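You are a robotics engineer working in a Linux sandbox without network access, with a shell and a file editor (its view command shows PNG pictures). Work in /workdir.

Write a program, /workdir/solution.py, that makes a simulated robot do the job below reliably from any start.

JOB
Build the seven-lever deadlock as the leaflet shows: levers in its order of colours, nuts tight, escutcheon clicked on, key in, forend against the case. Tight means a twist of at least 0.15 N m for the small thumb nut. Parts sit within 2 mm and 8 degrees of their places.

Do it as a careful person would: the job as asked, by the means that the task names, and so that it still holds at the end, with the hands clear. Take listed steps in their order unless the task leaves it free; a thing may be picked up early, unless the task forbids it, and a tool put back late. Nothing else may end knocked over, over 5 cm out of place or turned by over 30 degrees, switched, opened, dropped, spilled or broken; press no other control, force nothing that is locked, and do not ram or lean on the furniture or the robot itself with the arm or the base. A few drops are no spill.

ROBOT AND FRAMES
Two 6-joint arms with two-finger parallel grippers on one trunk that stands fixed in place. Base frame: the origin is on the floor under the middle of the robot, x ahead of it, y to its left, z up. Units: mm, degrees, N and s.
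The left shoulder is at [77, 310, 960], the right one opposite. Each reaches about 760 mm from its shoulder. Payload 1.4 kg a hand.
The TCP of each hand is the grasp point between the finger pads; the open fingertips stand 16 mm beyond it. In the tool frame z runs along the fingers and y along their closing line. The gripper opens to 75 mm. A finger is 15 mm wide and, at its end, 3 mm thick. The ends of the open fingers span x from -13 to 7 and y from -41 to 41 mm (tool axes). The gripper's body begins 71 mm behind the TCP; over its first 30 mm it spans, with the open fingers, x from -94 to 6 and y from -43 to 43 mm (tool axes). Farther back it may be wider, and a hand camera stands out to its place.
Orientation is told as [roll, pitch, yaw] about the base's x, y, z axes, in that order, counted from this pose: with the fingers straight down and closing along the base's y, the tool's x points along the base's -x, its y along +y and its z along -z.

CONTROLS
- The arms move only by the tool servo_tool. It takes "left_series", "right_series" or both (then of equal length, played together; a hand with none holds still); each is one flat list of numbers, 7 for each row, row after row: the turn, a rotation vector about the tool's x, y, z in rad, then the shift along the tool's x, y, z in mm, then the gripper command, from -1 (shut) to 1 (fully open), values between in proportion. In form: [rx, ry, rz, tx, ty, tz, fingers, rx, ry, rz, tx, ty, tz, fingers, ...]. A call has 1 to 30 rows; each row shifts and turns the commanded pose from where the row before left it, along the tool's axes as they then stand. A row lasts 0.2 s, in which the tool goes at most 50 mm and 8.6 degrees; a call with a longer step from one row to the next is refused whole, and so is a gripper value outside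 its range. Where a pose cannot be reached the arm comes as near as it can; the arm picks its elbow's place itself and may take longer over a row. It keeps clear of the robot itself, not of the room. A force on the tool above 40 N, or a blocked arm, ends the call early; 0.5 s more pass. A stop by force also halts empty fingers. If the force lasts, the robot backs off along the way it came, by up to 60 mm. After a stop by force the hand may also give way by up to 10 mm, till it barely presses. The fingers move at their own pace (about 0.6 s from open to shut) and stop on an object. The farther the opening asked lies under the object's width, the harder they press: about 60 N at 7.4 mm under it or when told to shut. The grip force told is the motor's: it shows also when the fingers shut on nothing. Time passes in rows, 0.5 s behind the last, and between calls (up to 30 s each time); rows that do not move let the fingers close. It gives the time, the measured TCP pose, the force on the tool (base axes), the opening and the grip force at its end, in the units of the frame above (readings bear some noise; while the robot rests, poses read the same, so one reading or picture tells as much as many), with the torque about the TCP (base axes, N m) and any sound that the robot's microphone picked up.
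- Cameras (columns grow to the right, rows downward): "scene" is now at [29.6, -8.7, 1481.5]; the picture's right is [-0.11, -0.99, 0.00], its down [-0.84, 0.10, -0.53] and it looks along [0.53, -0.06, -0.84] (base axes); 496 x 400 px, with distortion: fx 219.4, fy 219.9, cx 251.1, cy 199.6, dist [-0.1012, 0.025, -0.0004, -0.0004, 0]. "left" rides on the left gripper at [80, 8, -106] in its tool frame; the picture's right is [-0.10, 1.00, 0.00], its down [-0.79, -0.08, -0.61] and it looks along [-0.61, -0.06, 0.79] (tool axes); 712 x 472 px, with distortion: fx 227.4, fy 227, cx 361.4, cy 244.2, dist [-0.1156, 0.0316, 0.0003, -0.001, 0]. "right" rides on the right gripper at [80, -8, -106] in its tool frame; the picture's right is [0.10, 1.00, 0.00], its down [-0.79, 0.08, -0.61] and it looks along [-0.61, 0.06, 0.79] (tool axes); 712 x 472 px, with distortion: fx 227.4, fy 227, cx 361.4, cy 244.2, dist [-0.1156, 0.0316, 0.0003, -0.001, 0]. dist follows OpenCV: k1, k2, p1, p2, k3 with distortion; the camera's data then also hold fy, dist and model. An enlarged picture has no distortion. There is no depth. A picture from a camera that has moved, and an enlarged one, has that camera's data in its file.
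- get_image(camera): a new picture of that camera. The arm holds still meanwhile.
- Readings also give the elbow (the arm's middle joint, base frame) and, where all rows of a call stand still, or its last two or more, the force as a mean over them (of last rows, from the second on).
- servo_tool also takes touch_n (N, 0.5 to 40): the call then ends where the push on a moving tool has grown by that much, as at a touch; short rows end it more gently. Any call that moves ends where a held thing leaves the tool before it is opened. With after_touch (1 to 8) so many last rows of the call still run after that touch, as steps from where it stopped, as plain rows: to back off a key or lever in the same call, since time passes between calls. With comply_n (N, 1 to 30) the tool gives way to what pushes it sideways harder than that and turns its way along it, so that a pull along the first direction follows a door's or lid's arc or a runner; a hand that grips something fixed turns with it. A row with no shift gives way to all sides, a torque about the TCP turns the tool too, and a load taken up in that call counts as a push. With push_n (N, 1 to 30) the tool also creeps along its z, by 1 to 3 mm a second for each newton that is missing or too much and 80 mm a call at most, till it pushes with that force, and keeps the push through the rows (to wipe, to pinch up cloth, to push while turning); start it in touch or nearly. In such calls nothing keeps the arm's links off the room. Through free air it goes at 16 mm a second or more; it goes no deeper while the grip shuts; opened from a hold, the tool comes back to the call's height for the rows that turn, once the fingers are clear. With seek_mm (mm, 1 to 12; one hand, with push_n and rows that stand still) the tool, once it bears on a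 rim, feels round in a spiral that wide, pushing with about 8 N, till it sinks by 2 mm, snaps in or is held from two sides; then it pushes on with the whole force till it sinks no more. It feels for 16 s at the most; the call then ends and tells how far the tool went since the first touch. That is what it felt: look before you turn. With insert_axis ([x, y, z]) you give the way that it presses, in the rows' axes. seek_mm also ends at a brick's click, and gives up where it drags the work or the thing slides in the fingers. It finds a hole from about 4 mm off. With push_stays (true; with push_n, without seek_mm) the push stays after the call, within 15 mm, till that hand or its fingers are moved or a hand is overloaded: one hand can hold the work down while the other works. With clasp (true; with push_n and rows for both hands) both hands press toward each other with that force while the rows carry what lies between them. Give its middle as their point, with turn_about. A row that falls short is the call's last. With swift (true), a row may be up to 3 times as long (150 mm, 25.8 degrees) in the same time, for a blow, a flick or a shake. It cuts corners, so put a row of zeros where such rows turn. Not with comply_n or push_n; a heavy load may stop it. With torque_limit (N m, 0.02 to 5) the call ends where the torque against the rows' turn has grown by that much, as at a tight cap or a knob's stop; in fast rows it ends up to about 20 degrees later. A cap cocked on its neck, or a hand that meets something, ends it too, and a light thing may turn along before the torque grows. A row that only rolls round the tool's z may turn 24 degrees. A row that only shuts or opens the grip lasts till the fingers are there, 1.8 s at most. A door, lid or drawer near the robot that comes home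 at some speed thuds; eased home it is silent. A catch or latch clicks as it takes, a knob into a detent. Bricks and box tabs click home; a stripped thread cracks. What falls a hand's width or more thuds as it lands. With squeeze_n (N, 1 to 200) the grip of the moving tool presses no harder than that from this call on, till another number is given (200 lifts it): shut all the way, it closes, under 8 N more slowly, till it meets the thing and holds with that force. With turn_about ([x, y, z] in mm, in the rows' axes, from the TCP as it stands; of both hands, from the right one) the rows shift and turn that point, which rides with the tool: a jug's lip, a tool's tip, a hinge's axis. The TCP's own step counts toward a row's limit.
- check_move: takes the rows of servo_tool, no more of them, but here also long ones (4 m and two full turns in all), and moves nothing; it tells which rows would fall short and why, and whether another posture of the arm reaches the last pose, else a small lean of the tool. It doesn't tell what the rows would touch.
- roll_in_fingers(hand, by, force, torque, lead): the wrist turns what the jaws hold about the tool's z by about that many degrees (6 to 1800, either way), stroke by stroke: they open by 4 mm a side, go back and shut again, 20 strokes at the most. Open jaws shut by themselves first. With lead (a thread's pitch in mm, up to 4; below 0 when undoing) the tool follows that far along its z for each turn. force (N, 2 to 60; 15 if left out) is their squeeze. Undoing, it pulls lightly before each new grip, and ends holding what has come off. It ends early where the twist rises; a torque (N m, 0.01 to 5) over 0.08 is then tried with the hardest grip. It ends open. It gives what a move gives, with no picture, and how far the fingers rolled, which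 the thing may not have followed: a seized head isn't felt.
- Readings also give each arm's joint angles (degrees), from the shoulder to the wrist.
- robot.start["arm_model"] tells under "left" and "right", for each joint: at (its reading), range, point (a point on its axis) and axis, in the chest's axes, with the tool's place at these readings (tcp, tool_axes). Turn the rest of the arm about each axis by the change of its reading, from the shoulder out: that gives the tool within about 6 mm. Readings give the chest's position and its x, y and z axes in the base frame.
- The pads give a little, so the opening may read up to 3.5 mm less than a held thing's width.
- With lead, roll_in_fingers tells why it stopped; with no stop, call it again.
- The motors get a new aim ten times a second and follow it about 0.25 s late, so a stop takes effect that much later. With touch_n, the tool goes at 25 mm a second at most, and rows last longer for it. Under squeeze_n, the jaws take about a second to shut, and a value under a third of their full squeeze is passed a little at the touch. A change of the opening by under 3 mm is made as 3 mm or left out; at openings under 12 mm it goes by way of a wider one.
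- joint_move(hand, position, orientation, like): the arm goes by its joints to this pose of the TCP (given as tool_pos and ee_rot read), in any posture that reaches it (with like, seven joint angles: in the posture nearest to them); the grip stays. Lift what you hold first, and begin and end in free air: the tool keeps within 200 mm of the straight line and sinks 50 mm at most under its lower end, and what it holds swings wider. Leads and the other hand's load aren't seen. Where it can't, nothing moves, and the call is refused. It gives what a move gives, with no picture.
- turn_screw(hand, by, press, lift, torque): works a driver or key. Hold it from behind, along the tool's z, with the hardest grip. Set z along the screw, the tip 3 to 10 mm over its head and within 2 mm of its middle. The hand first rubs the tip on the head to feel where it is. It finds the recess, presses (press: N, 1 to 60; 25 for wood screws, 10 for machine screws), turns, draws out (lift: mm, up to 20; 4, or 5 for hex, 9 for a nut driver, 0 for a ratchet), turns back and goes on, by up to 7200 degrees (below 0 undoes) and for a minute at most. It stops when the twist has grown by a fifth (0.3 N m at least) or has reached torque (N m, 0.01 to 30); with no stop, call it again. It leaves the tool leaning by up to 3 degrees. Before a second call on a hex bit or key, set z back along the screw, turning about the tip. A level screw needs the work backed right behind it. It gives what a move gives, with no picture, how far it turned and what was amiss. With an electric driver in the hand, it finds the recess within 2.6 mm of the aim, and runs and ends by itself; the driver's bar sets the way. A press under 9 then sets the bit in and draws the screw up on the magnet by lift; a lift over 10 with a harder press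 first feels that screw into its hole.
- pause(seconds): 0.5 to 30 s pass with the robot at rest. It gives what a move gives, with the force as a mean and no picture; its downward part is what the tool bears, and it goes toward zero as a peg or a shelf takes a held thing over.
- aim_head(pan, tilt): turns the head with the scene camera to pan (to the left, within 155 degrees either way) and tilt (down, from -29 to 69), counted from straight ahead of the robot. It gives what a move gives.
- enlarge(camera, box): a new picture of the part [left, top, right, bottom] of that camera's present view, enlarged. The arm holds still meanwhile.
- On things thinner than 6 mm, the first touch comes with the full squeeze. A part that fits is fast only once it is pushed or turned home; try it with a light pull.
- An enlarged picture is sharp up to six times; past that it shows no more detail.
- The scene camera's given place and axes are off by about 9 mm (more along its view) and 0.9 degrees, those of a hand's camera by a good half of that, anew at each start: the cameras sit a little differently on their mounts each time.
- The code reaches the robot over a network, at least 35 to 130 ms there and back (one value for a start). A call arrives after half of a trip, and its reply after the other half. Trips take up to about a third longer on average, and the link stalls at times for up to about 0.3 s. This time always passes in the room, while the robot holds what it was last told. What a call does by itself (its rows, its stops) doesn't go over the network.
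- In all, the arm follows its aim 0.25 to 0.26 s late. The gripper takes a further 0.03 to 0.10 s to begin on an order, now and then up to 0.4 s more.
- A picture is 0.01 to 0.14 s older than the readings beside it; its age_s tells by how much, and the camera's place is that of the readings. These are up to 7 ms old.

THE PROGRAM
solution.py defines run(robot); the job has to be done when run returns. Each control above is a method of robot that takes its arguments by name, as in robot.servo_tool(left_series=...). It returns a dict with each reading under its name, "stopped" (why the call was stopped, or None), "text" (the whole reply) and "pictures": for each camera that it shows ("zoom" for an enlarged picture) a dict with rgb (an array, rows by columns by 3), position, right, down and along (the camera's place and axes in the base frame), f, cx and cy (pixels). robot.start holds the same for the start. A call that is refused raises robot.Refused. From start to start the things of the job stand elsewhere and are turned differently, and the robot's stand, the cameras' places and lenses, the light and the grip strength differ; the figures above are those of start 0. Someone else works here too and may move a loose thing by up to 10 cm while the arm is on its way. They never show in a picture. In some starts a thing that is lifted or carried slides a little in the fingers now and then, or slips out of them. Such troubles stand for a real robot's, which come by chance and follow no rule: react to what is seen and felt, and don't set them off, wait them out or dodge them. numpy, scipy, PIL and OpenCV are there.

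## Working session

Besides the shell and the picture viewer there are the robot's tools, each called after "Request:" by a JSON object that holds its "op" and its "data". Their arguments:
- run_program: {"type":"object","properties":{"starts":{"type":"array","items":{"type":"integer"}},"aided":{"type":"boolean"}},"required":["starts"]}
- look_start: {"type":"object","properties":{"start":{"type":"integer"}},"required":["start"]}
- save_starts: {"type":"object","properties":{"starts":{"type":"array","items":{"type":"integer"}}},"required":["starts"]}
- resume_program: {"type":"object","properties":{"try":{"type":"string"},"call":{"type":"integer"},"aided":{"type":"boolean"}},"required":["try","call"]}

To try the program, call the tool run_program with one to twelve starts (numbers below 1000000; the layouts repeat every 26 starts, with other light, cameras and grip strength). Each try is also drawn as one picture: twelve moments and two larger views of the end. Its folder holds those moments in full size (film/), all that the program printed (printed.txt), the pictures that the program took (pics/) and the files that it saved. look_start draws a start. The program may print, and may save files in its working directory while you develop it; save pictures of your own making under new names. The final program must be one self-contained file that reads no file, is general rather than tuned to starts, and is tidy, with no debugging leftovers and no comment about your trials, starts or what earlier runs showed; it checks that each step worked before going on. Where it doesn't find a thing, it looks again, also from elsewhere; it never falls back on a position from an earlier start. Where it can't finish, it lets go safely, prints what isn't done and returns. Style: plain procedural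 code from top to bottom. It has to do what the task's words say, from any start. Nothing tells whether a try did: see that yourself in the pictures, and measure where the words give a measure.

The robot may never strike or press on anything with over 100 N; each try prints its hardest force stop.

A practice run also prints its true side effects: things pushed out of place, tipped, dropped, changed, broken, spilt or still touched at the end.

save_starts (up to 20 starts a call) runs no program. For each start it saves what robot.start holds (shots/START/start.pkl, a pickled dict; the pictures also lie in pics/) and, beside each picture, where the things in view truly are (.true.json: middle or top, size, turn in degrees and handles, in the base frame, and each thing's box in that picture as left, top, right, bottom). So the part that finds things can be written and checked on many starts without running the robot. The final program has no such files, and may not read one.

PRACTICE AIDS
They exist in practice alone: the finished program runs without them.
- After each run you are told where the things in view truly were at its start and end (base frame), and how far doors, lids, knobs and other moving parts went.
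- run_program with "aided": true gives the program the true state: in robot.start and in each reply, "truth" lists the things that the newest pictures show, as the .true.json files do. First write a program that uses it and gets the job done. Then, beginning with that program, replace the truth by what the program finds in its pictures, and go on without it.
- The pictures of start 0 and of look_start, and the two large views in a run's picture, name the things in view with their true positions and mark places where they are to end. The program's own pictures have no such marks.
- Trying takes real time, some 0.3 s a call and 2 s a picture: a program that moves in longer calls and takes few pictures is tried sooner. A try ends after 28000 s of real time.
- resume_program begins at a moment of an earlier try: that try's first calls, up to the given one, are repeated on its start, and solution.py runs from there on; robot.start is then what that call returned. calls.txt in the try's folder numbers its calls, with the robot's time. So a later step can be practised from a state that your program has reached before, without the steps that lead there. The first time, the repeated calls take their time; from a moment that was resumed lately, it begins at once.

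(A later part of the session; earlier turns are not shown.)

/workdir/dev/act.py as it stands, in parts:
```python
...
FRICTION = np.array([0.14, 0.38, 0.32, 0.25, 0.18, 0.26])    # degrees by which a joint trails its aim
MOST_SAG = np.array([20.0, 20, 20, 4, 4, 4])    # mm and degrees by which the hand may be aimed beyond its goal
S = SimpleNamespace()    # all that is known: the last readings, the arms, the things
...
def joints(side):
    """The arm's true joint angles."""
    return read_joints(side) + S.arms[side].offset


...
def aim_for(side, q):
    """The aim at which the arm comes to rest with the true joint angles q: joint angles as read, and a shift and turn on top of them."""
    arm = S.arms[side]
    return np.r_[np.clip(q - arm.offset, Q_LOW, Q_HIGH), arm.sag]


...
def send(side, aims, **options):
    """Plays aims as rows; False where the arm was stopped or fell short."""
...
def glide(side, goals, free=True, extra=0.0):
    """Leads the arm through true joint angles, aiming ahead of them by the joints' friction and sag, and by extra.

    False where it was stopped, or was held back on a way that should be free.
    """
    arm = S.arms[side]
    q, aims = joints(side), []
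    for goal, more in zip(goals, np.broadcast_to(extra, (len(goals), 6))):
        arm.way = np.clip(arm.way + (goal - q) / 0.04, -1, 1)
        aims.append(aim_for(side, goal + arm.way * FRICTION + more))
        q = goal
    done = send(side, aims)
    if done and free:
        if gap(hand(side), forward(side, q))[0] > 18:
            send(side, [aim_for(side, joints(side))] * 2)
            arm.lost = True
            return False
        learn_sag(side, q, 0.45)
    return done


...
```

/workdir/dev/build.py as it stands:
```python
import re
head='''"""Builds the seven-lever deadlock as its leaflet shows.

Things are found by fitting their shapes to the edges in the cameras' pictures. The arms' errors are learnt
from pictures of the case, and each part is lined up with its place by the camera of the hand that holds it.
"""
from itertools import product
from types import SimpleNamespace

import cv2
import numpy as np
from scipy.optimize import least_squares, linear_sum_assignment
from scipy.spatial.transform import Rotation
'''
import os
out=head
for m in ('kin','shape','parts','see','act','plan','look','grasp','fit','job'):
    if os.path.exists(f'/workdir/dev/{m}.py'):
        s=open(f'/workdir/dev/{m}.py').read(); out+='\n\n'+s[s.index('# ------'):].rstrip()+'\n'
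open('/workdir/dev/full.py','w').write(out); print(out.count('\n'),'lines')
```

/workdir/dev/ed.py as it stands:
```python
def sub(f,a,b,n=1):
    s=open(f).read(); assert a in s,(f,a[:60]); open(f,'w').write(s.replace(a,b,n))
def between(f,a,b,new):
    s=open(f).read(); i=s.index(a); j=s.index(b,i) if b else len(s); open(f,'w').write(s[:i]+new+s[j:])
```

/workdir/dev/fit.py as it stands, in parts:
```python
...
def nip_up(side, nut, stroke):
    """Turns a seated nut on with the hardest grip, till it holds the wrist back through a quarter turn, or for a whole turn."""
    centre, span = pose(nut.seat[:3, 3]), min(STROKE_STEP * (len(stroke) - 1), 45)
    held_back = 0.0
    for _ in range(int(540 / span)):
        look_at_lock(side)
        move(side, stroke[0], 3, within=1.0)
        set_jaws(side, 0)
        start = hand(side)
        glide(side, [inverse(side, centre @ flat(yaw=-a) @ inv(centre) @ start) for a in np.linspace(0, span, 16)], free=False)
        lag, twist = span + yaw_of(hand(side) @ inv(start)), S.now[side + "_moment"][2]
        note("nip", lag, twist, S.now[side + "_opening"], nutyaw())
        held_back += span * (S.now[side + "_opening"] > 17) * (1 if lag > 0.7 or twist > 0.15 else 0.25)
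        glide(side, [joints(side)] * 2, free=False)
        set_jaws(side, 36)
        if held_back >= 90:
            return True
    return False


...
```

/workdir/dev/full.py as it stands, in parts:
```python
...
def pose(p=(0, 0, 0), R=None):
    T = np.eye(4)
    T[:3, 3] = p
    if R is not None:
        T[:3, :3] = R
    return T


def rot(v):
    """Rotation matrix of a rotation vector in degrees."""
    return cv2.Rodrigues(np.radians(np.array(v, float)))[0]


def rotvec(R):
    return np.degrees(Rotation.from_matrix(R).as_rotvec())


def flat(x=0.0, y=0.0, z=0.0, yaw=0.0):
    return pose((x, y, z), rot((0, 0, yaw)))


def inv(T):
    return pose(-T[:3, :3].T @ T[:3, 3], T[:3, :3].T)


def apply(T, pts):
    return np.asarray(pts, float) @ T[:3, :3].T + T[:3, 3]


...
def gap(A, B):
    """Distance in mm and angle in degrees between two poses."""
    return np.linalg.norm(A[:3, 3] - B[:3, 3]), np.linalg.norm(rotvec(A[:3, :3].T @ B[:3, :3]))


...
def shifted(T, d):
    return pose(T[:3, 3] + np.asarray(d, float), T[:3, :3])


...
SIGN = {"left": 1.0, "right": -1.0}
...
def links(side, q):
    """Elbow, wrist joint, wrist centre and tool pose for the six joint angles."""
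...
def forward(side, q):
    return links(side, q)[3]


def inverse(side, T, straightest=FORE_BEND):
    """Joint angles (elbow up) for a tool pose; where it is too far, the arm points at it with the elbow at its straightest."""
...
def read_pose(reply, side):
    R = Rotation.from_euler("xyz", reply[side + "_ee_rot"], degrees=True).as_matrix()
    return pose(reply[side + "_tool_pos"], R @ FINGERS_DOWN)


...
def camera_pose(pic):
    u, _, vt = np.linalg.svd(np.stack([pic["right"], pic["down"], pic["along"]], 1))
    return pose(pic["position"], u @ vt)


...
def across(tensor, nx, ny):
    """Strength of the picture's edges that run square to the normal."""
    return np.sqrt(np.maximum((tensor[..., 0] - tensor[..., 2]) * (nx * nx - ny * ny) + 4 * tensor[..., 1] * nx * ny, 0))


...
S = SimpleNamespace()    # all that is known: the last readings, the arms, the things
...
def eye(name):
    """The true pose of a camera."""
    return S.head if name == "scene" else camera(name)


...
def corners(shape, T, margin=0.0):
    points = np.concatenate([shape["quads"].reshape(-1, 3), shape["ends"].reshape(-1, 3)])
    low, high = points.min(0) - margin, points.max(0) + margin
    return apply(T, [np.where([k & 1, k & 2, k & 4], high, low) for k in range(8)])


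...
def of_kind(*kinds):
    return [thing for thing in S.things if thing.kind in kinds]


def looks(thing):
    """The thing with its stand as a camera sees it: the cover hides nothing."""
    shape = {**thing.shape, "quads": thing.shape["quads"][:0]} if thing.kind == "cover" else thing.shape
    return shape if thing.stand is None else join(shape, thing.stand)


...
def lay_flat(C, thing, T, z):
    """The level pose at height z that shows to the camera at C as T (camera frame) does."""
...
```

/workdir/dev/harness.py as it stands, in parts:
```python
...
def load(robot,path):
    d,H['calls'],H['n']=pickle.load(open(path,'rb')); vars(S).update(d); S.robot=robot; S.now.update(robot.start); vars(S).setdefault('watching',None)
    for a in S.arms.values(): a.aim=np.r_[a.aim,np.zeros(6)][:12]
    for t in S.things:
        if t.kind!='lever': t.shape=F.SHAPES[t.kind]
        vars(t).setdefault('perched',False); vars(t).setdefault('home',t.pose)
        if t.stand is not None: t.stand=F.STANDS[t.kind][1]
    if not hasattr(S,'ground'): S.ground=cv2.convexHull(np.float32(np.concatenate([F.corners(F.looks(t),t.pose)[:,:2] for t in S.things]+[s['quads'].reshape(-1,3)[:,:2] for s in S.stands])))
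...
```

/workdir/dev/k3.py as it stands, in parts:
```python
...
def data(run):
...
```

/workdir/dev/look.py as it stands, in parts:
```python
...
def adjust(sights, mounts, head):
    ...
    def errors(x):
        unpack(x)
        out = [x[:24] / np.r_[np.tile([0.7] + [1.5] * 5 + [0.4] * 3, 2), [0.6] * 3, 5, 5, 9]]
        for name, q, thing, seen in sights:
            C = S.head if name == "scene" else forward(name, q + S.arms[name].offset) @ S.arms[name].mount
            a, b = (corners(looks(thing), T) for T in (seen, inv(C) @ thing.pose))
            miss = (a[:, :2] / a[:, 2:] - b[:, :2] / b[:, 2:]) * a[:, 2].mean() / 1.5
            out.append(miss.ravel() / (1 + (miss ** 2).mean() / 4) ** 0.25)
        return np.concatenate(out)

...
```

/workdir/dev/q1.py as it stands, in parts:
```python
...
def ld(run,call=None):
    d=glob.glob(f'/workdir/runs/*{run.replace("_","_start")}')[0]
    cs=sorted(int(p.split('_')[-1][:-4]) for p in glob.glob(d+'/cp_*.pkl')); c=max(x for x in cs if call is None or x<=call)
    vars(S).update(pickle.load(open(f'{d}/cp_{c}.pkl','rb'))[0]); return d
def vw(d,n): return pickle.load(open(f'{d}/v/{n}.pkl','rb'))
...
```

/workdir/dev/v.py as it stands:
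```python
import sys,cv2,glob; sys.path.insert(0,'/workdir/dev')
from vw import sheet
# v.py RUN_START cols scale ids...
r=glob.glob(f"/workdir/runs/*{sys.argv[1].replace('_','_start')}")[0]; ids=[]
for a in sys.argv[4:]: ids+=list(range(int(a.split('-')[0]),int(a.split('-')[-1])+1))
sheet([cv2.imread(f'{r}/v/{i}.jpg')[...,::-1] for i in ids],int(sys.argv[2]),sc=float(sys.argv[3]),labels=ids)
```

```bash
cd /workdir/dev; cat > k4.py <<'E'
from k3 import *
import copy,re
from scipy.optimize import least_squares
M0={}
for side in SIGN:
    Ms=[]
    for p in glob.glob('/workdir/shots/*/start.pkl'):
        st=pickle.load(open(p,'rb')); Ms.append(inv(read_pose(st,side))@camera_pose(st['pictures'][side]))
    M0[side]=pose(np.mean([M[:3,3] for M in Ms],0),rot(np.mean([rotvec(M[:3,:3]) for M in Ms],0)))
def setup(run):
    d,D=data(run); cs=sorted(int(p.split('_')[-1][:-4]) for p in glob.glob(d+'/cp_*.pkl')); ld(run,cs[0])
    js={int(p.split('/')[-1].split('_')[0]):json.load(open(p)) for p in glob.glob(d+'/pics/*_zoom.json')}; calls=sorted(js); NV=len(glob.glob(d+'/v/*.pkl'))
    def readq(n,side): return inverse(side,camera_pose(js[calls[len(calls)-1-(NV-n)]])@inv(M0[side]))
    head=camera_pose(json.load(open(sorted(glob.glob(d+'/pics/*_scene.json'))[-1])))
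    case=of_kind('case')[0]; sights=[('scene',None,case,case.seen)]; tests=[]; seen=set()
    for l in open(d+'/log.txt'):
        w=l.split()
        if len(w)<5: continue
        if w[3]=='sight' and w[6]=='True':
            n=int(w[2][1:]); v=vw(d,n)
            if v['name']!=w[4]: continue
            T=max(v['fits'],key=lambda f:f[2])[1]; q=readq(n,w[4]); C=forward(w[4],q+S.arms[w[4]].usual)@S.arms[w[4]].mount
            t=min(of_kind(w[5]),key=lambda t:gap(t.pose,C@T)[0]); sights+=[('scene',None,t,t.seen)]*(t is not case)+[(w[4],q,t,T)]
        if w[3]=='locate' or w[3]=='lock':
            n=int(w[2][1:]); v=vw(d,n); s=v['name']; q=readq(n,s)
            if w[3]=='lock':
                if float(w[4])>.5 and all(np.abs(q-x[1]).max()>6 for x in tests if x[0]==s): tests.append((s,q,case,inv(v['pose'])@case.pose))
                continue
            f=max(v['fits'],key=lambda f:f[2]); C=forward(s,q+S.arms[s].usual)@S.arms[s].mount
            t=min(of_kind(w[4]),key=lambda t:gap(t.pose,C@f[1])[0])
            if f[2]>.6 and id(t) not in seen and gap(t.pose,C@f[1])[0]<22: tests.append((s,q,t,f[1])); seen.add(id(t))
    return sights,{s:a.mount for s,a in S.arms.items()},head,tests
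def adjust2(sights,mounts,head,nu,sig=1.5,px=1.5):
    marks = list({id(thing): thing for _, _, thing, _ in sights}.values()); start = [t.pose for t in marks]
    def unpack(x):
        for k, (side, arm) in enumerate(S.arms.items()):
            arm.offset = arm.usual = x[9 * k:9 * k + 6]; arm.mount = pose(R=rot(x[9 * k + 6:9 * k + 9])) @ mounts[side]
        S.head = head @ pose(x[21:24], rot(x[18:21]))
        for thing, T, (dx, dy, yaw) in zip(marks, start, x[24:].reshape(-1, 3)): thing.pose = T @ flat(dx, dy, 0, yaw)
    cs=[corners(looks(t),np.eye(4)) for _,_,t,_ in sights]
    def errors(x):
        unpack(x); z=x[:24] / np.r_[np.tile(np.r_[sig,[0.4] * 3], 2), [0.6] * 3, 5, 5, 9]
        for k in(0,9): z[k:k+6]/=(1+(z[k:k+6]**2).mean()/nu)**.25
        out=[z]
        for (name, q, thing, seen),c in zip(sights,cs):
            C = S.head if name == "scene" else forward(name, q + S.arms[name].offset) @ S.arms[name].mount
            a, b = (apply(T,c) for T in (seen, inv(C) @ thing.pose))
            miss = (a[:, :2] / a[:, 2:] - b[:, :2] / b[:, 2:]) * a[:, 2].mean() / px
            out.append(miss.ravel() / (1 + (miss ** 2).mean() / 4) ** 0.25)
        return np.concatenate(out)
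    fit = least_squares(errors, np.zeros(24 + 3 * len(marks)), method="lm"); errors(fit.x)
    for thing in S.things:
        if not any(thing is s[2] for s in sights): thing.pose = lay_flat(S.head, thing, thing.seen, thing.pose[2, 3])
def score(tests):
    out=[]
    for side in SIGN:
        e=np.array([np.linalg.norm(apply(forward(s,q+S.arms[s].usual)@S.arms[s].mount@T,(0,0,40*(t.kind=='case')))-apply(t.pose,(0,0,40*(t.kind=='case')))) for s,q,t,T in tests if s==side]); out+=[np.sqrt((e**2).mean()),e.max()]
    c=of_kind('case')[0].pose; return np.r_[out,np.linalg.norm(c[:2,3]-(np.round((c[:2,3]-(35,45))/50)*50+(35,45)))]
if __name__=='__main__':
  R=[]
  opts=[(1e9,[.7]+[1.5]*5),(1,[.7]+[1.5]*5),(1e9,[.7,1.5,3,4,1.5,3]),(1e9,[.7,3,5,6,3,4]),(1,[.7,1.5,2,3,1.5,3])]
  for run in '58_61 57_35 58_26 58_27 58_32 58_38 58_40 58_43 58_55 58_56 58_67 57_31 57_33 57_39 57_44 57_45 57_80'.split():
    s,m,h,tests=setup(run); row=[]
    for nu,sig in opts: adjust2(s,m,h,nu,sig); row.append(score(tests))
    R.append(row); print(run,*row,S.arms['left'].usual if len(R)<3 else '',flush=True)
  print(np.mean(R[2:],0).round(2))
E
time python3 k4.py
```

```text
58_61 [ 9.1 15.6  1.9  3.4  6.9] [ 8.8 14.5  1.8  3.  10.1] [ 8.9 14.8  1.8  3.1  9.7] [ 8.8 14.6  1.8  3.   9.9] [ 8.8 14.4  1.8  3.  10.4] [  0.4  -2.7   5.6 -11.3   0.5   4.8]
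57_35 [250.5 301.1 121.7 129.8  32. ] [361.3 407.8 621.5 632.    7.9] [298.7 335.4  87.6 106.2  10.7] [375.2 414.5 216.3 224.9  21.6] [374.1 414.  521.2 634.7  15.7] [  35.1    5.1 -142.4  125.6   20.6   -2.8]
58_26 [225.1 339.2 391.3 681.6  25.7] [455.  747.  576.5 719.2  11.2] [248.3 352.8 463.7 596.2  25.2] [240.5 348.7 525.6 642.9  18.5] [457.3 759.9 541.9 685.1  12. ] 
58_27 [ 3.   6.1  2.8  4.8 13.6] [ 3.1  6.2  2.6  5.  13.9] [ 3.   6.2  2.7  4.9 13.7] [ 3.1  6.2  2.7  4.9 13.6] [ 3.1  6.3  2.6  5.  13.9] 
58_32 [3.5 5.6 2.5 4.7 5.3] [3.4 5.5 2.5 4.6 5.3] [3.4 5.4 2.5 4.7 5.3] [3.4 5.4 2.5 4.6 5.3] [3.4 5.4 2.5 4.6 5.3] 
58_38 [ 2.1  4.3  3.3  4.8 10.4] [ 2.1  4.4  3.3  4.8 10.5] [ 2.1  4.2  3.2  4.8 10.6] [ 2.1  4.4  3.3  4.8 10.7] [ 2.1  4.3  3.2  4.8 10.6] 
58_40 [ 4.1  5.8  5.2  8.3 19.2] [ 3.9  6.   4.9  7.7 21.6] [ 4.1  5.9  5.   8.  20.1] [ 4.   5.9  5.   7.9 20.1] [ 3.9  6.   4.9  7.7 21.6] 
58_43 [2.2 3.  2.7 5.5 8.3] [2.2 3.  2.6 5.4 8.9] [2.2 3.  2.6 5.5 8.5] [2.2 3.  2.6 5.4 8.5] [2.2 2.9 2.6 5.4 8.9] 
58_55 [ 3.1  4.1  2.2  4.2 13. ] [ 3.1  4.   2.2  4.2 13.2] [ 3.1  4.   2.2  4.2 13.2] [ 3.1  4.   2.2  4.1 13.2] [ 3.1  4.   2.2  4.2 13.2] 
58_56 [3.6 5.  2.3 4.4 7.9] [3.6 5.1 2.3 4.4 8. ] [3.6 5.1 2.3 4.4 8.1] [3.6 5.2 2.3 4.4 8.1] [3.6 5.1 2.3 4.4 8.1] 
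58_67 [2.3 4.5 3.2 5.6 4.9] [2.2 4.2 3.2 5.6 4.9] [2.2 4.4 3.2 5.6 5. ] [2.2 4.2 3.2 5.5 5. ] [2.2 4.2 3.2 5.6 5. ] 
57_31 [ 2.1  4.6  3.9  7.1 13.5] [ 2.1  4.7  3.9  7.  14.1] [ 2.1  4.6  3.9  7.1 13.6] [ 2.1  4.5  3.9  7.1 13.6] [ 2.1  4.6  3.9  7.1 14.1] 
57_33 [ 2.3  2.9  3.2  8.  10. ] [ 2.4  2.9  3.1  7.9 10.6] [ 2.3  2.9  3.1  7.8 10.2] [ 2.4  2.9  3.1  7.8 10.2] [ 2.4  2.9  3.1  7.8 10.6] 
57_39 [ 3.6  9.9  3.4  6.1 10.2] [ 3.6 10.1  3.4  6.2 10.3] [ 3.6 10.1  3.4  6.1 10.5] [ 3.7 10.3  3.4  6.1 10.6] [ 3.7 10.1  3.4  6.1 10.4] 
57_44 [3.9 7.4 2.  4.2 8.1] [3.9 7.4 2.  4.2 8.2] [4.  7.6 2.  4.2 8.1] [4.  7.6 2.  4.2 8.1] [4.  7.5 2.  4.2 8.2] 
57_45 [2.2 4.3 1.8 2.5 7.5] [2.2 4.2 1.8 2.6 7.7] [2.2 4.3 1.8 2.5 7.7] [2.2 4.3 1.9 2.6 7.9] [2.2 4.2 1.8 2.6 7.6] 
57_80 [ 397.7 1319.2  454.  1979.     9.8] [ 397.8 1319.3  453.9 1978.5    9.9] [ 397.8 1319.3  454.  1979.1    9.8] [ 397.8 1319.3  454.  1979.     9.8] [ 397.8 1319.4  453.9 1978.7    9.8] 
[[ 44.  115.1  58.9 182.1  11.2]
 [ 59.4 142.3  71.2 184.5  10.6]
 [ 45.6 116.   63.7 176.3  11.3]
 [ 45.1 115.7  67.8 179.4  10.9]
 [ 59.5 143.1  68.9 182.2  10.6]]
real	0m54.983s
user	0m52.648s
sys	0m0.424s
```

```bash
cd /workdir/dev; cat > k5.py <<'E'
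from k4 import *
import k4
fw=forward; EX={s:np.zeros(6) for s in SIGN}
def fwd(s,q):
    T=fw(s,q); e=EX[s]; r=T[:2,3]-(60,300*SIGN[s]); n=np.linalg.norm(r)
    return shifted(T,np.r_[e[:2]+e[3]*r/n,e[2]+e[4]*((n-400)/150)**2])
k4.forward=fwd
def adjust3(sights,mounts,head,dz,ex):
    marks = list({id(thing): thing for _, _, thing, _ in sights}.values()); start = [t.pose for t in marks]
    def unpack(x):
        for k, (side, arm) in enumerate(S.arms.items()):
            arm.offset = arm.usual = x[9 * k:9 * k + 6]; arm.mount = pose(R=rot(x[9 * k + 6:9 * k + 9])) @ mounts[side]; EX[side]=x[24+6*k:30+6*k]*ex
        S.head = head @ pose(x[21:24], rot(x[18:21]))
        for thing, T, (dx, dy, yaw) in zip(marks, start, x[36:].reshape(-1, 3)): thing.pose = T @ flat(dx, dy, 0, yaw)
    cs=[corners(looks(t),np.eye(4)) for _,_,t,_ in sights]
    def errors(x,show=False):
        unpack(x); out=[x[:24] / np.r_[np.tile(np.r_[.7,1.5,2,3,1.5,3,[0.4] * 3], 2), [0.6] * 3, 5, 5, 9],x[24:36]]
        for (name, q, thing, seen),c in zip(sights,cs):
            C = S.head if name == "scene" else fwd(name, q + S.arms[name].offset) @ S.arms[name].mount
            a, b = (apply(T,c) for T in (seen, inv(C) @ thing.pose))
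            miss = (a[:, :2] / a[:, 2:] - b[:, :2] / b[:, 2:]) * a[:, 2].mean() / 1.5
            miss=np.r_[miss.ravel(),(a-b)[:,2].mean()/dz*(name!='scene')]
            if show and name!='right': print(name,thing.kind,q,(a-b).mean(0),np.abs(miss).max().round(1))
            out.append(miss / (1 + (miss ** 2).mean() / 4) ** 0.25)
        return np.concatenate(out)
    fit = least_squares(errors, np.zeros(36 + 3 * len(marks)), method="lm"); errors(fit.x,SHOW)
    for thing in S.things:
        if not any(thing is s[2] for s in sights): thing.pose = lay_flat(S.head, thing, thing.seen, thing.pose[2, 3])
R=[]
for run in '58_61 58_27 58_32 58_38 58_40 58_43 58_55 58_56 58_67 57_31 57_33 57_39 57_44 57_45'.split():
    for s in EX: EX[s]=np.zeros(6)
    s,m,h,tests=setup(run); row=[]
    for dz,ex in ((1e9,0),(1.,0),(.5,0),(1e9,[4,4,5,8,0,0]),(1.,[4,4,5,8,0,0]),(1.,[0,0,8,0,0,0])): SHOW=not R and not row; adjust3(s,m,h,dz,np.array(ex)); row.append(score(tests)[:4]); R or print(S.arms['left'].usual,EX['left'])
    R.append(row); print(run,*row,flush=True)
print(np.mean(R[1:],0).round(2))
E
time python3 k5.py
```

```text
scene case None [ 0.4  0.1 -5.5] 1.2
left case [ 32.4  24.7 102.7  13.1  84.7  -5.7] [ 10.6 -10.    7.1] 11.1
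left case [ 28.1  57.5  44.9  83.9  91.2 105.7] [-0.7  0.  -0.9] 1.7
left case [ 30.9  59.1  37.6  83.3  71.  -74.1] [-5.   4.3  1.6] 8.1
scene lever None [ 3.2 -0.5 -7.2] 1.1
left lever [  2.8  17.3 111.   59.9  89.7  -2.4] [-0.8 -3.7 12.8] 2.5
scene lever None [ 2.2 -1.  -6.2] 0.8
left lever [-0.7 36.6 81.6 49.3 89.2 -5.6] [-0.8 -4.2  6.2] 1.8
scene slide None [-1.7 -1.9 -7.4] 0.7
scene key None [ -2.2   0.6 -11.4] 0.9
[  0.3  -2.5   5.2 -10.9   0.4   4.7] [ 0.  0.  0.  0.  0. -0.]
[ 0.4 -2.5  4.6 -9.8  0.9  4.9] [ 0. -0. -0.  0. -0.  0.]
[ 0.6 -2.5  4.1 -9.   1.3  5.1] [-0.  0.  0.  0.  0.  0.]
[ -0.   -0.2   6.3 -15.4   0.1   4.8] [ -4.2   2.   20.3 -14.   -0.    0. ]
[ -0.    0.7   6.8 -15.9   0.4   4.9] [ -4.3   2.   32.3 -11.   -0.   -0. ]
[  0.4   0.8   7.6 -15.7   0.5   4.7] [ 0.   0.  37.3  0.  -0.  -0. ]
58_61 [ 8.9 14.8  1.8  3.1] [ 8.5 13.5  1.8  3.3] [ 8.6 12.4  1.9  3.6] [ 6.7 11.5  1.8  2.7] [ 7.2 10.7  1.6  2.4] [7.  9.4 1.9 3.2]
58_27 [3.  6.2 2.7 4.9] [3.  6.2 2.6 4.7] [3.  6.1 2.5 4.3] [3.5 7.7 2.4 5. ] [3.  7.3 2.4 4.7] [2.5 5.9 2.6 4.7]
58_32 [3.4 5.4 2.5 4.7] [3.4 5.6 2.4 4.4] [3.5 5.7 2.2 4. ] [2.7 3.6 2.5 4.4] [2.6 3.6 2.4 4.3] [3.4 5.1 2.5 4.4]
58_38 [2.1 4.2 3.2 4.8] [2.1 4.2 3.1 4.6] [2.  4.1 3.1 4.5] [2.1 4.3 3.  4.4] [1.8 3.8 2.9 4.3] [1.9 3.9 3.1 4.6]
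58_40 [4.1 5.9 5.1 8. ] [3.9 5.4 4.3 7.1] [4.  5.3 4.1 6.8] [3.1 4.7 4.3 8.9] [3.  4.4 3.6 6.8] [3.9 5.2 3.3 6.1]
58_43 [2.2 3.  2.7 5.5] [2.1 3.  2.4 5. ] [2.2 3.3 2.5 5.3] [2.4 3.9 3.3 7.2] [2.3 3.7 3.1 7.1] [2.  2.9 2.3 4.8]
58_55 [3.1 4.  2.2 4.2] [3.2 4.1 2.2 4. ] [3.4 4.3 2.1 3.9] [3.2 4.  2.3 4.2] [3.4 4.5 2.3 4.1] [3.3 4.5 2.3 4.1]
58_56 [3.6 5.1 2.3 4.4] [3.1 5.  2.3 4.6] [3.  5.  2.4 5. ] [2.9 3.7 2.1 3.9] [2.2 2.8 2.2 4.2] [2.7 4.5 2.3 4.7]
58_67 [2.2 4.4 3.2 5.6] [2.3 4.2 3.2 5.6] [2.3 4.2 3.2 5.7] [2.1 4.8 3.7 6.3] [2.  4.5 3.5 5.5] [1.9 3.6 3.3 5.7]
57_31 [2.1 4.6 3.9 7.1] [2.1 4.9 3.7 6.8] [2.2 5.3 3.5 6.4] [2.6 6.1 3.4 6.2] [2.8 6.6 3.1 5.8] [2.4 4.5 3.1 6.1]
57_33 [2.3 2.9 3.1 7.8] [2.1 2.7 3.  7.8] [2.  2.6 3.1 8. ] [2.1 4.3 2.8 6.7] [1.8 4.4 2.7 6.6] [1.7 2.4 3.2 8.4]
57_39 [ 3.6 10.1  3.4  6.1] [3.3 9.5 3.4 6.2] [3.1 8.9 3.4 6.5] [2.6 7.9 3.6 7.6] [2.5 7.5 3.4 7.3] [3.3 9.5 3.5 6.2]
57_44 [4.  7.6 2.  4.2] [4.  7.5 1.7 4.1] [4.1 7.9 1.7 4.4] [4.  8.  2.5 5.6] [4.  8.1 2.7 6. ] [3.8 7.7 2.1 4.6]
57_45 [2.2 4.3 1.8 2.6] [2.2 4.4 1.8 2.6] [2.2 4.8 1.9 2.6] [2.2 4.2 1.6 2.3] [2.2 4.1 1.6 2. ] [2.2 4.  1.8 2.4]
[[2.9 5.2 2.9 5.4]
 [2.8 5.1 2.8 5.2]
 [2.9 5.2 2.8 5.2]
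 [2.7 5.2 2.9 5.6]
 [2.6 5.  2.8 5.3]
 [2.7 4.9 2.7 5.1]]
real	1m5.665s
user	1m4.976s
sys	0m0.317s
```

```bash
cd /workdir/dev; cat > k6.py <<'E'
from k4 import *
s,m,h,tests=setup('58_61')
L=[(366,157,-153),(519,290,174),(318,263,-154),(514,174,179),(390,104,-158),(342,210,-154),(517,232,179)]
rows=[]
for name,q,t,T in s+tests:
    if name!='left': continue
    W=flat(485,-5,740,-90) if t.kind=='case' else min((flat(x,y,758,a) for x,y,a in L),key=lambda P:gap(P,t.pose)[0])
    H=W@inv(T)@inv(m['left']); R=forward('left',q); A=rot((0,0,q[0]))
    rows.append((q[1:4].sum(),t.kind,q.round(),inverse('left',H)-q,A@(H-R)[:3,3],A@rotvec(H[:3,:3]@R[:3,:3].T)))
for r in sorted(rows,key=lambda r:r[0]): print(round(r[0]),*r[1:])
E
python3 k6.py
```

```text
140 case [ 32.  25. 103.  13.  85.  -6.] [  1.8  -7.4  10.2 -11.7   1.4   4.6] [ -6.3 -14.2  22. ] [-2.3 -8.5  2.4]
167 case [ 34.  48.  75.  44. 104.  31.] [  1.2  -5.1   9.  -11.    0.7   5. ] [  9.9 -11.    5.3] [-0.7 -8.4  3.7]
167 lever [-1. 37. 82. 49. 89. -6.] [ -0.5  -6.7  10.5 -12.5  -0.1   2.7] [6.1 1.4 5.2] [-0.9 -8.6  3.1]
168 case [ 36.  56.  60.  52. 103.  29.] [  0.3  -4.7   9.3 -11.9   0.4   4.5] [14.8 -4.6  1.2] [-0.8 -8.3  4. ]
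169 lever [ 27.  29. 108.  32.  74. -44.] [  1.2  -6.6   8.8 -10.5  -0.3   4.4] [ -0.7 -11.1  10. ] [-1.5 -7.1  2.8]
172 case [ 34.  53.  66.  53. 112.  52.] [  0.6  -4.7   9.  -11.3   0.5   4.8] [13.7 -5.5  2.2] [-0.4 -8.8  3.9]
172 lever [ 12.  14. 129.  29.  71. -54.] [ 0.1 -7.   7.4 -8.3 -0.7  3. ] [-1.5 -3.7  8.2] [-1.3 -6.9  2.5]
173 case [ 35.  63.  45.  64. 100.  29.] [ -0.2  -4.5   9.8 -12.7   0.4   4.3] [20.2  0.3 -4.2] [-0.4 -8.1  4.4]
175 lever [ 23.  24. 114.  36.  79. -44.] [  1.1  -6.9   8.7 -10.3  -0.1   4.6] [-0.7 -8.8  6.2] [-0.9 -7.5  3.4]
176 lever [  2.   9. 135.  32.  69. -65.] [-1.2 -6.7  6.3 -6.5 -0.8  1.4] [-0.3  2.6  6.9] [-0.9 -6.5  2.4]
180 case [ 31.  59.  38.  83.  71. -74.] [ -1.3  -6.4  13.6 -15.7  -1.2   4.1] [19.1  6.9 -5.7] [-1.4 -7.2  5.1]
182 lever [ 12.  53.  66.  63.  66. -82.] [ -0.5  -4.3   8.2 -11.   -0.3   2.5] [11.2  3.1 -1. ] [-0.3 -6.1  2.8]
183 case [ 37.  56.  53.  74. 113.  76.] [  0.3  -4.4   9.  -11.5   0.2   4.9] [18.5 -2.5 -4.5] [ 0.2 -8.8  4.2]
186 lever [  4.  53.  65.  67.  66. -90.] [ -0.7  -4.    7.6 -10.5  -0.3   2.1] [11.9  5.1 -2.1] [-0.2 -6.   2.6]
186 case [ 28.  58.  45.  84.  91. 106.] [ -0.3  -3.7   7.6 -11.   -0.2   4.1] [23.   3.2 -3.4] [ 0.  -7.1  4.4]
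188 lever [  3.  17. 111.  60.  90.  -2.] [ 0.5 -7.5  8.3 -9.4  1.   4. ] [ 0.4 -2.6 -3.9] [ 1.2 -8.6  3.4]
191 lever [  -3.   56.   60.   75.   66. -103.] [ -1.   -3.6   7.1 -10.1  -0.1   1.6] [13.5  8.2 -4.4] [ 0.1 -5.9  2.5]
```

```bash
cd /workdir/dev; cat > k7.py <<'E'
from k4 import *
s,m,h,tests=setup('58_61')
L=[(366,157,-153),(519,290,174),(318,263,-154),(514,174,179),(390,104,-158),(342,210,-154),(517,232,179)]
D=[]
for name,q,t,T in s+tests:
    if name!='left': continue
    W=flat(485,-5,740,-90) if t.kind=='case' else min((flat(x,y,758,a) for x,y,a in L),key=lambda P:gap(P,t.pose)[0])
    D.append((q,W,T,t.kind))
def grav(s,q):
    el,jo,ce,T=links(s,q); a=np.radians(-SIGN[s]*q[0]); u=np.array([np.cos(a),np.sin(a),0]); sh=np.array([60,300*SIGN[s],960])+20*u
    g=apply(T,(-30,0,-110)); ax4=np.cross([-u[1],u[0],0],(ce-jo)/74); ax5=T[:3,2]
    return np.array([0,(0.5*(el-sh)+0.5*(jo-sh)+(g-sh))@u/500,((g-el)+0.5*(jo-el))@u/500,(g-jo)@u/100,-SIGN[s]*np.cross(g-ce,(0,0,-1))@ax4/100,np.cross(g-ce,(0,0,-1))@ax5/100])
G=dict(tool=3,toolt=3,base=3,baset=3,grav=6,gain=6,mount=3)
def fit(use):
    def res(x,show=False):
        p={}; i=6
        for k,n in G.items(): p[k]=x[i:i+n]*(k in use); i+=n
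        r=[]
        for q,W,T,kind in D:
            H=forward('left',q+x[:6]+p['grav']*grav('left',q)+p['gain']*(q-(10,40,80,50,90,0))/100)
            H=flat(60,300,960)@pose(p['baset']*3,rot(p['base']))@flat(-60,-300,-960)@H@flat(-44,0,-140)@pose(p['toolt']*3,rot(p['tool']))@flat(44,0,140)
            X=H@m['left']@pose(R=rot(p['mount']))@T; c=(0,0,40*(kind=='case'))
            r+=list(np.r_[apply(X,c)-apply(W,c),rotvec(X[:3,:3]@W[:3,:3].T)/(.4 if kind=='case' else 1.5)])
        return np.r_[r,x/6]
    x=least_squares(res,np.zeros(6+sum(G.values()))).x; r=res(x)[:6*len(D)].reshape(-1,6)
    print(use,'rms',np.sqrt((r**2).mean(0)),x[:6],x[6:][np.abs(x[6:])>1e-3])
for use in [(),('tool',),('toolt',),('base',),('baset',),('grav',),('gain',),('mount',),('tool','grav'),('tool','baset'),('tool','grav','base'),('tool','toolt','grav')]: fit(use)
E
time python3 k7.py
```

```text
() rms [4.5 4.1 7.4 1.3 1.8 1. ] [ 0.  -3.7  6.4 -9.4  0.   4.3] []
('tool',) rms [4.3 4.  7.3 1.6 2.1 1. ] [ 0.1 -3.6  6.2 -9.4  0.1  2.1] [ 0.2  0.3 -2.1]
('toolt',) rms [3.2 5.2 4.3 1.1 1.8 1. ] [  0.   -1.7   8.  -13.2  -0.2   4.1] [-1.8 -0.  -7. ]
('base',) rms [4.1 3.5 7.5 1.3 1.9 0.9] [ 0.  -6.1  6.8 -9.7 -0.7  4.4] [ 1.5  1.6 -0. ]
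('baset',) rms [3.8 3.3 1.8 1.2 0.8 0.9] [ -0.8   0.5   6.6 -14.9  -0.5   3.5] [-5.   0.3  9.9]
('grav',) rms [3.8 4.4 1.4 1.5 1.1 1. ] [  0.  -13.7  14.5 -12.2  -0.1   4.3] [ 5.4 -6.5  1.8  4.6  0. ]
('gain',) rms [3.  3.8 1.4 0.9 1.2 1.2] [ -0.6  -5.6   8.6 -10.9  -0.4   4.3] [ 3.3  9.4  1.5 -1.7  1.3  0.3]
('mount',) rms [4.7 4.  7.3 1.2 1.6 1.1] [-0.1 -3.7  6.3 -9.4 -0.1  4.8] [-0.1 -0.4  0.9]
('tool', 'grav') rms [3.6 4.5 1.3 1.6 1.2 1. ] [  0.1 -13.7  14.4 -12.3  -0.    2.2] [-0.   0.3 -2.2  5.4 -6.3  1.6  2.7  2.7]
('tool', 'baset') rms [3.8 3.3 1.8 1.2 0.8 0.9] [ -0.8   0.4   6.6 -14.9  -0.5   1.8] [-0.   0.1 -1.8 -5.   0.2  9.9]
('tool', 'grav', 'base') rms [3.8 3.8 1.4 1.7 1.3 0.9] [  0.  -16.2  14.4 -12.3  -0.1   2.1] [ 0.   0.2 -2.1  1.   2.1 -0.   5.5 -6.3  1.6  0.2  1.5]
('tool', 'toolt', 'grav') rms [3.3 4.5 1.2 0.9 0.8 0.9] [ -0.1  -9.4  11.9 -13.6  -0.4   2.1] [-0.4 -0.1 -2.1 -0.2 -0.6 -3.8  3.6 -2.8 -0.5 -1.3  1.7]
real	0m20.129s
user	0m20.090s
sys	0m0.087s
```

```bash
cd /workdir/dev; cat > e.py <<'E'
from ed import *
sub('act.py','np.array([20.0, 20, 20, 4, 4, 4])','np.array([14.0, 14, 14, 2, 2, 2])')
sub('act.py','''            send(side, [aim_for(side, joints(side))] * 2)
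            arm.lost = True
''','''            arm.sag, arm.lost = np.zeros(6), True
            send(side, [aim_for(side, joints(side))] * 2)
''')
sub('fit.py','''        glide(side, [inverse(side, centre @ flat(yaw=-a) @ inv(centre) @ start) for a in np.linspace(0, span, 16)], free=False)
''','''        arc = [inverse(side, centre @ flat(yaw=-a) @ inv(centre) @ start) for a in np.linspace(0, span, 16)]
        glide(side, arc, free=False)
''')
sub('fit.py','''        if held_back >= 90:
            return True
''','''        if held_back >= 90:
            return True
        glide(side, arc[::-3])
''')
sub('look.py','''np.tile([0.7] + [1.5] * 5 + [0.4] * 3, 2)''','''np.tile([0.7, 1.5, 2, 3, 1.5, 3, 0.4, 0.4, 0.4], 2)''')
sub('look.py','''            miss = (a[:, :2] / a[:, 2:] - b[:, :2] / b[:, 2:]) * a[:, 2].mean() / 1.5
            out.append(miss.ravel() / ''','''            across = (a[:, :2] / a[:, 2:] - b[:, :2] / b[:, 2:]) * a[:, 2].mean() / 1.5
            miss = np.r_[across.ravel(), (a - b)[:, 2].mean() * (name != "scene")]
            out.append(miss / ''')
E
python3 e.py && python3 build.py; ls ../runs/058_start29/v/*.jpg | wc -l; python3 v.py 58_29 5 0.42 $(seq 18 41)
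```

```text
2419 lines
41
```

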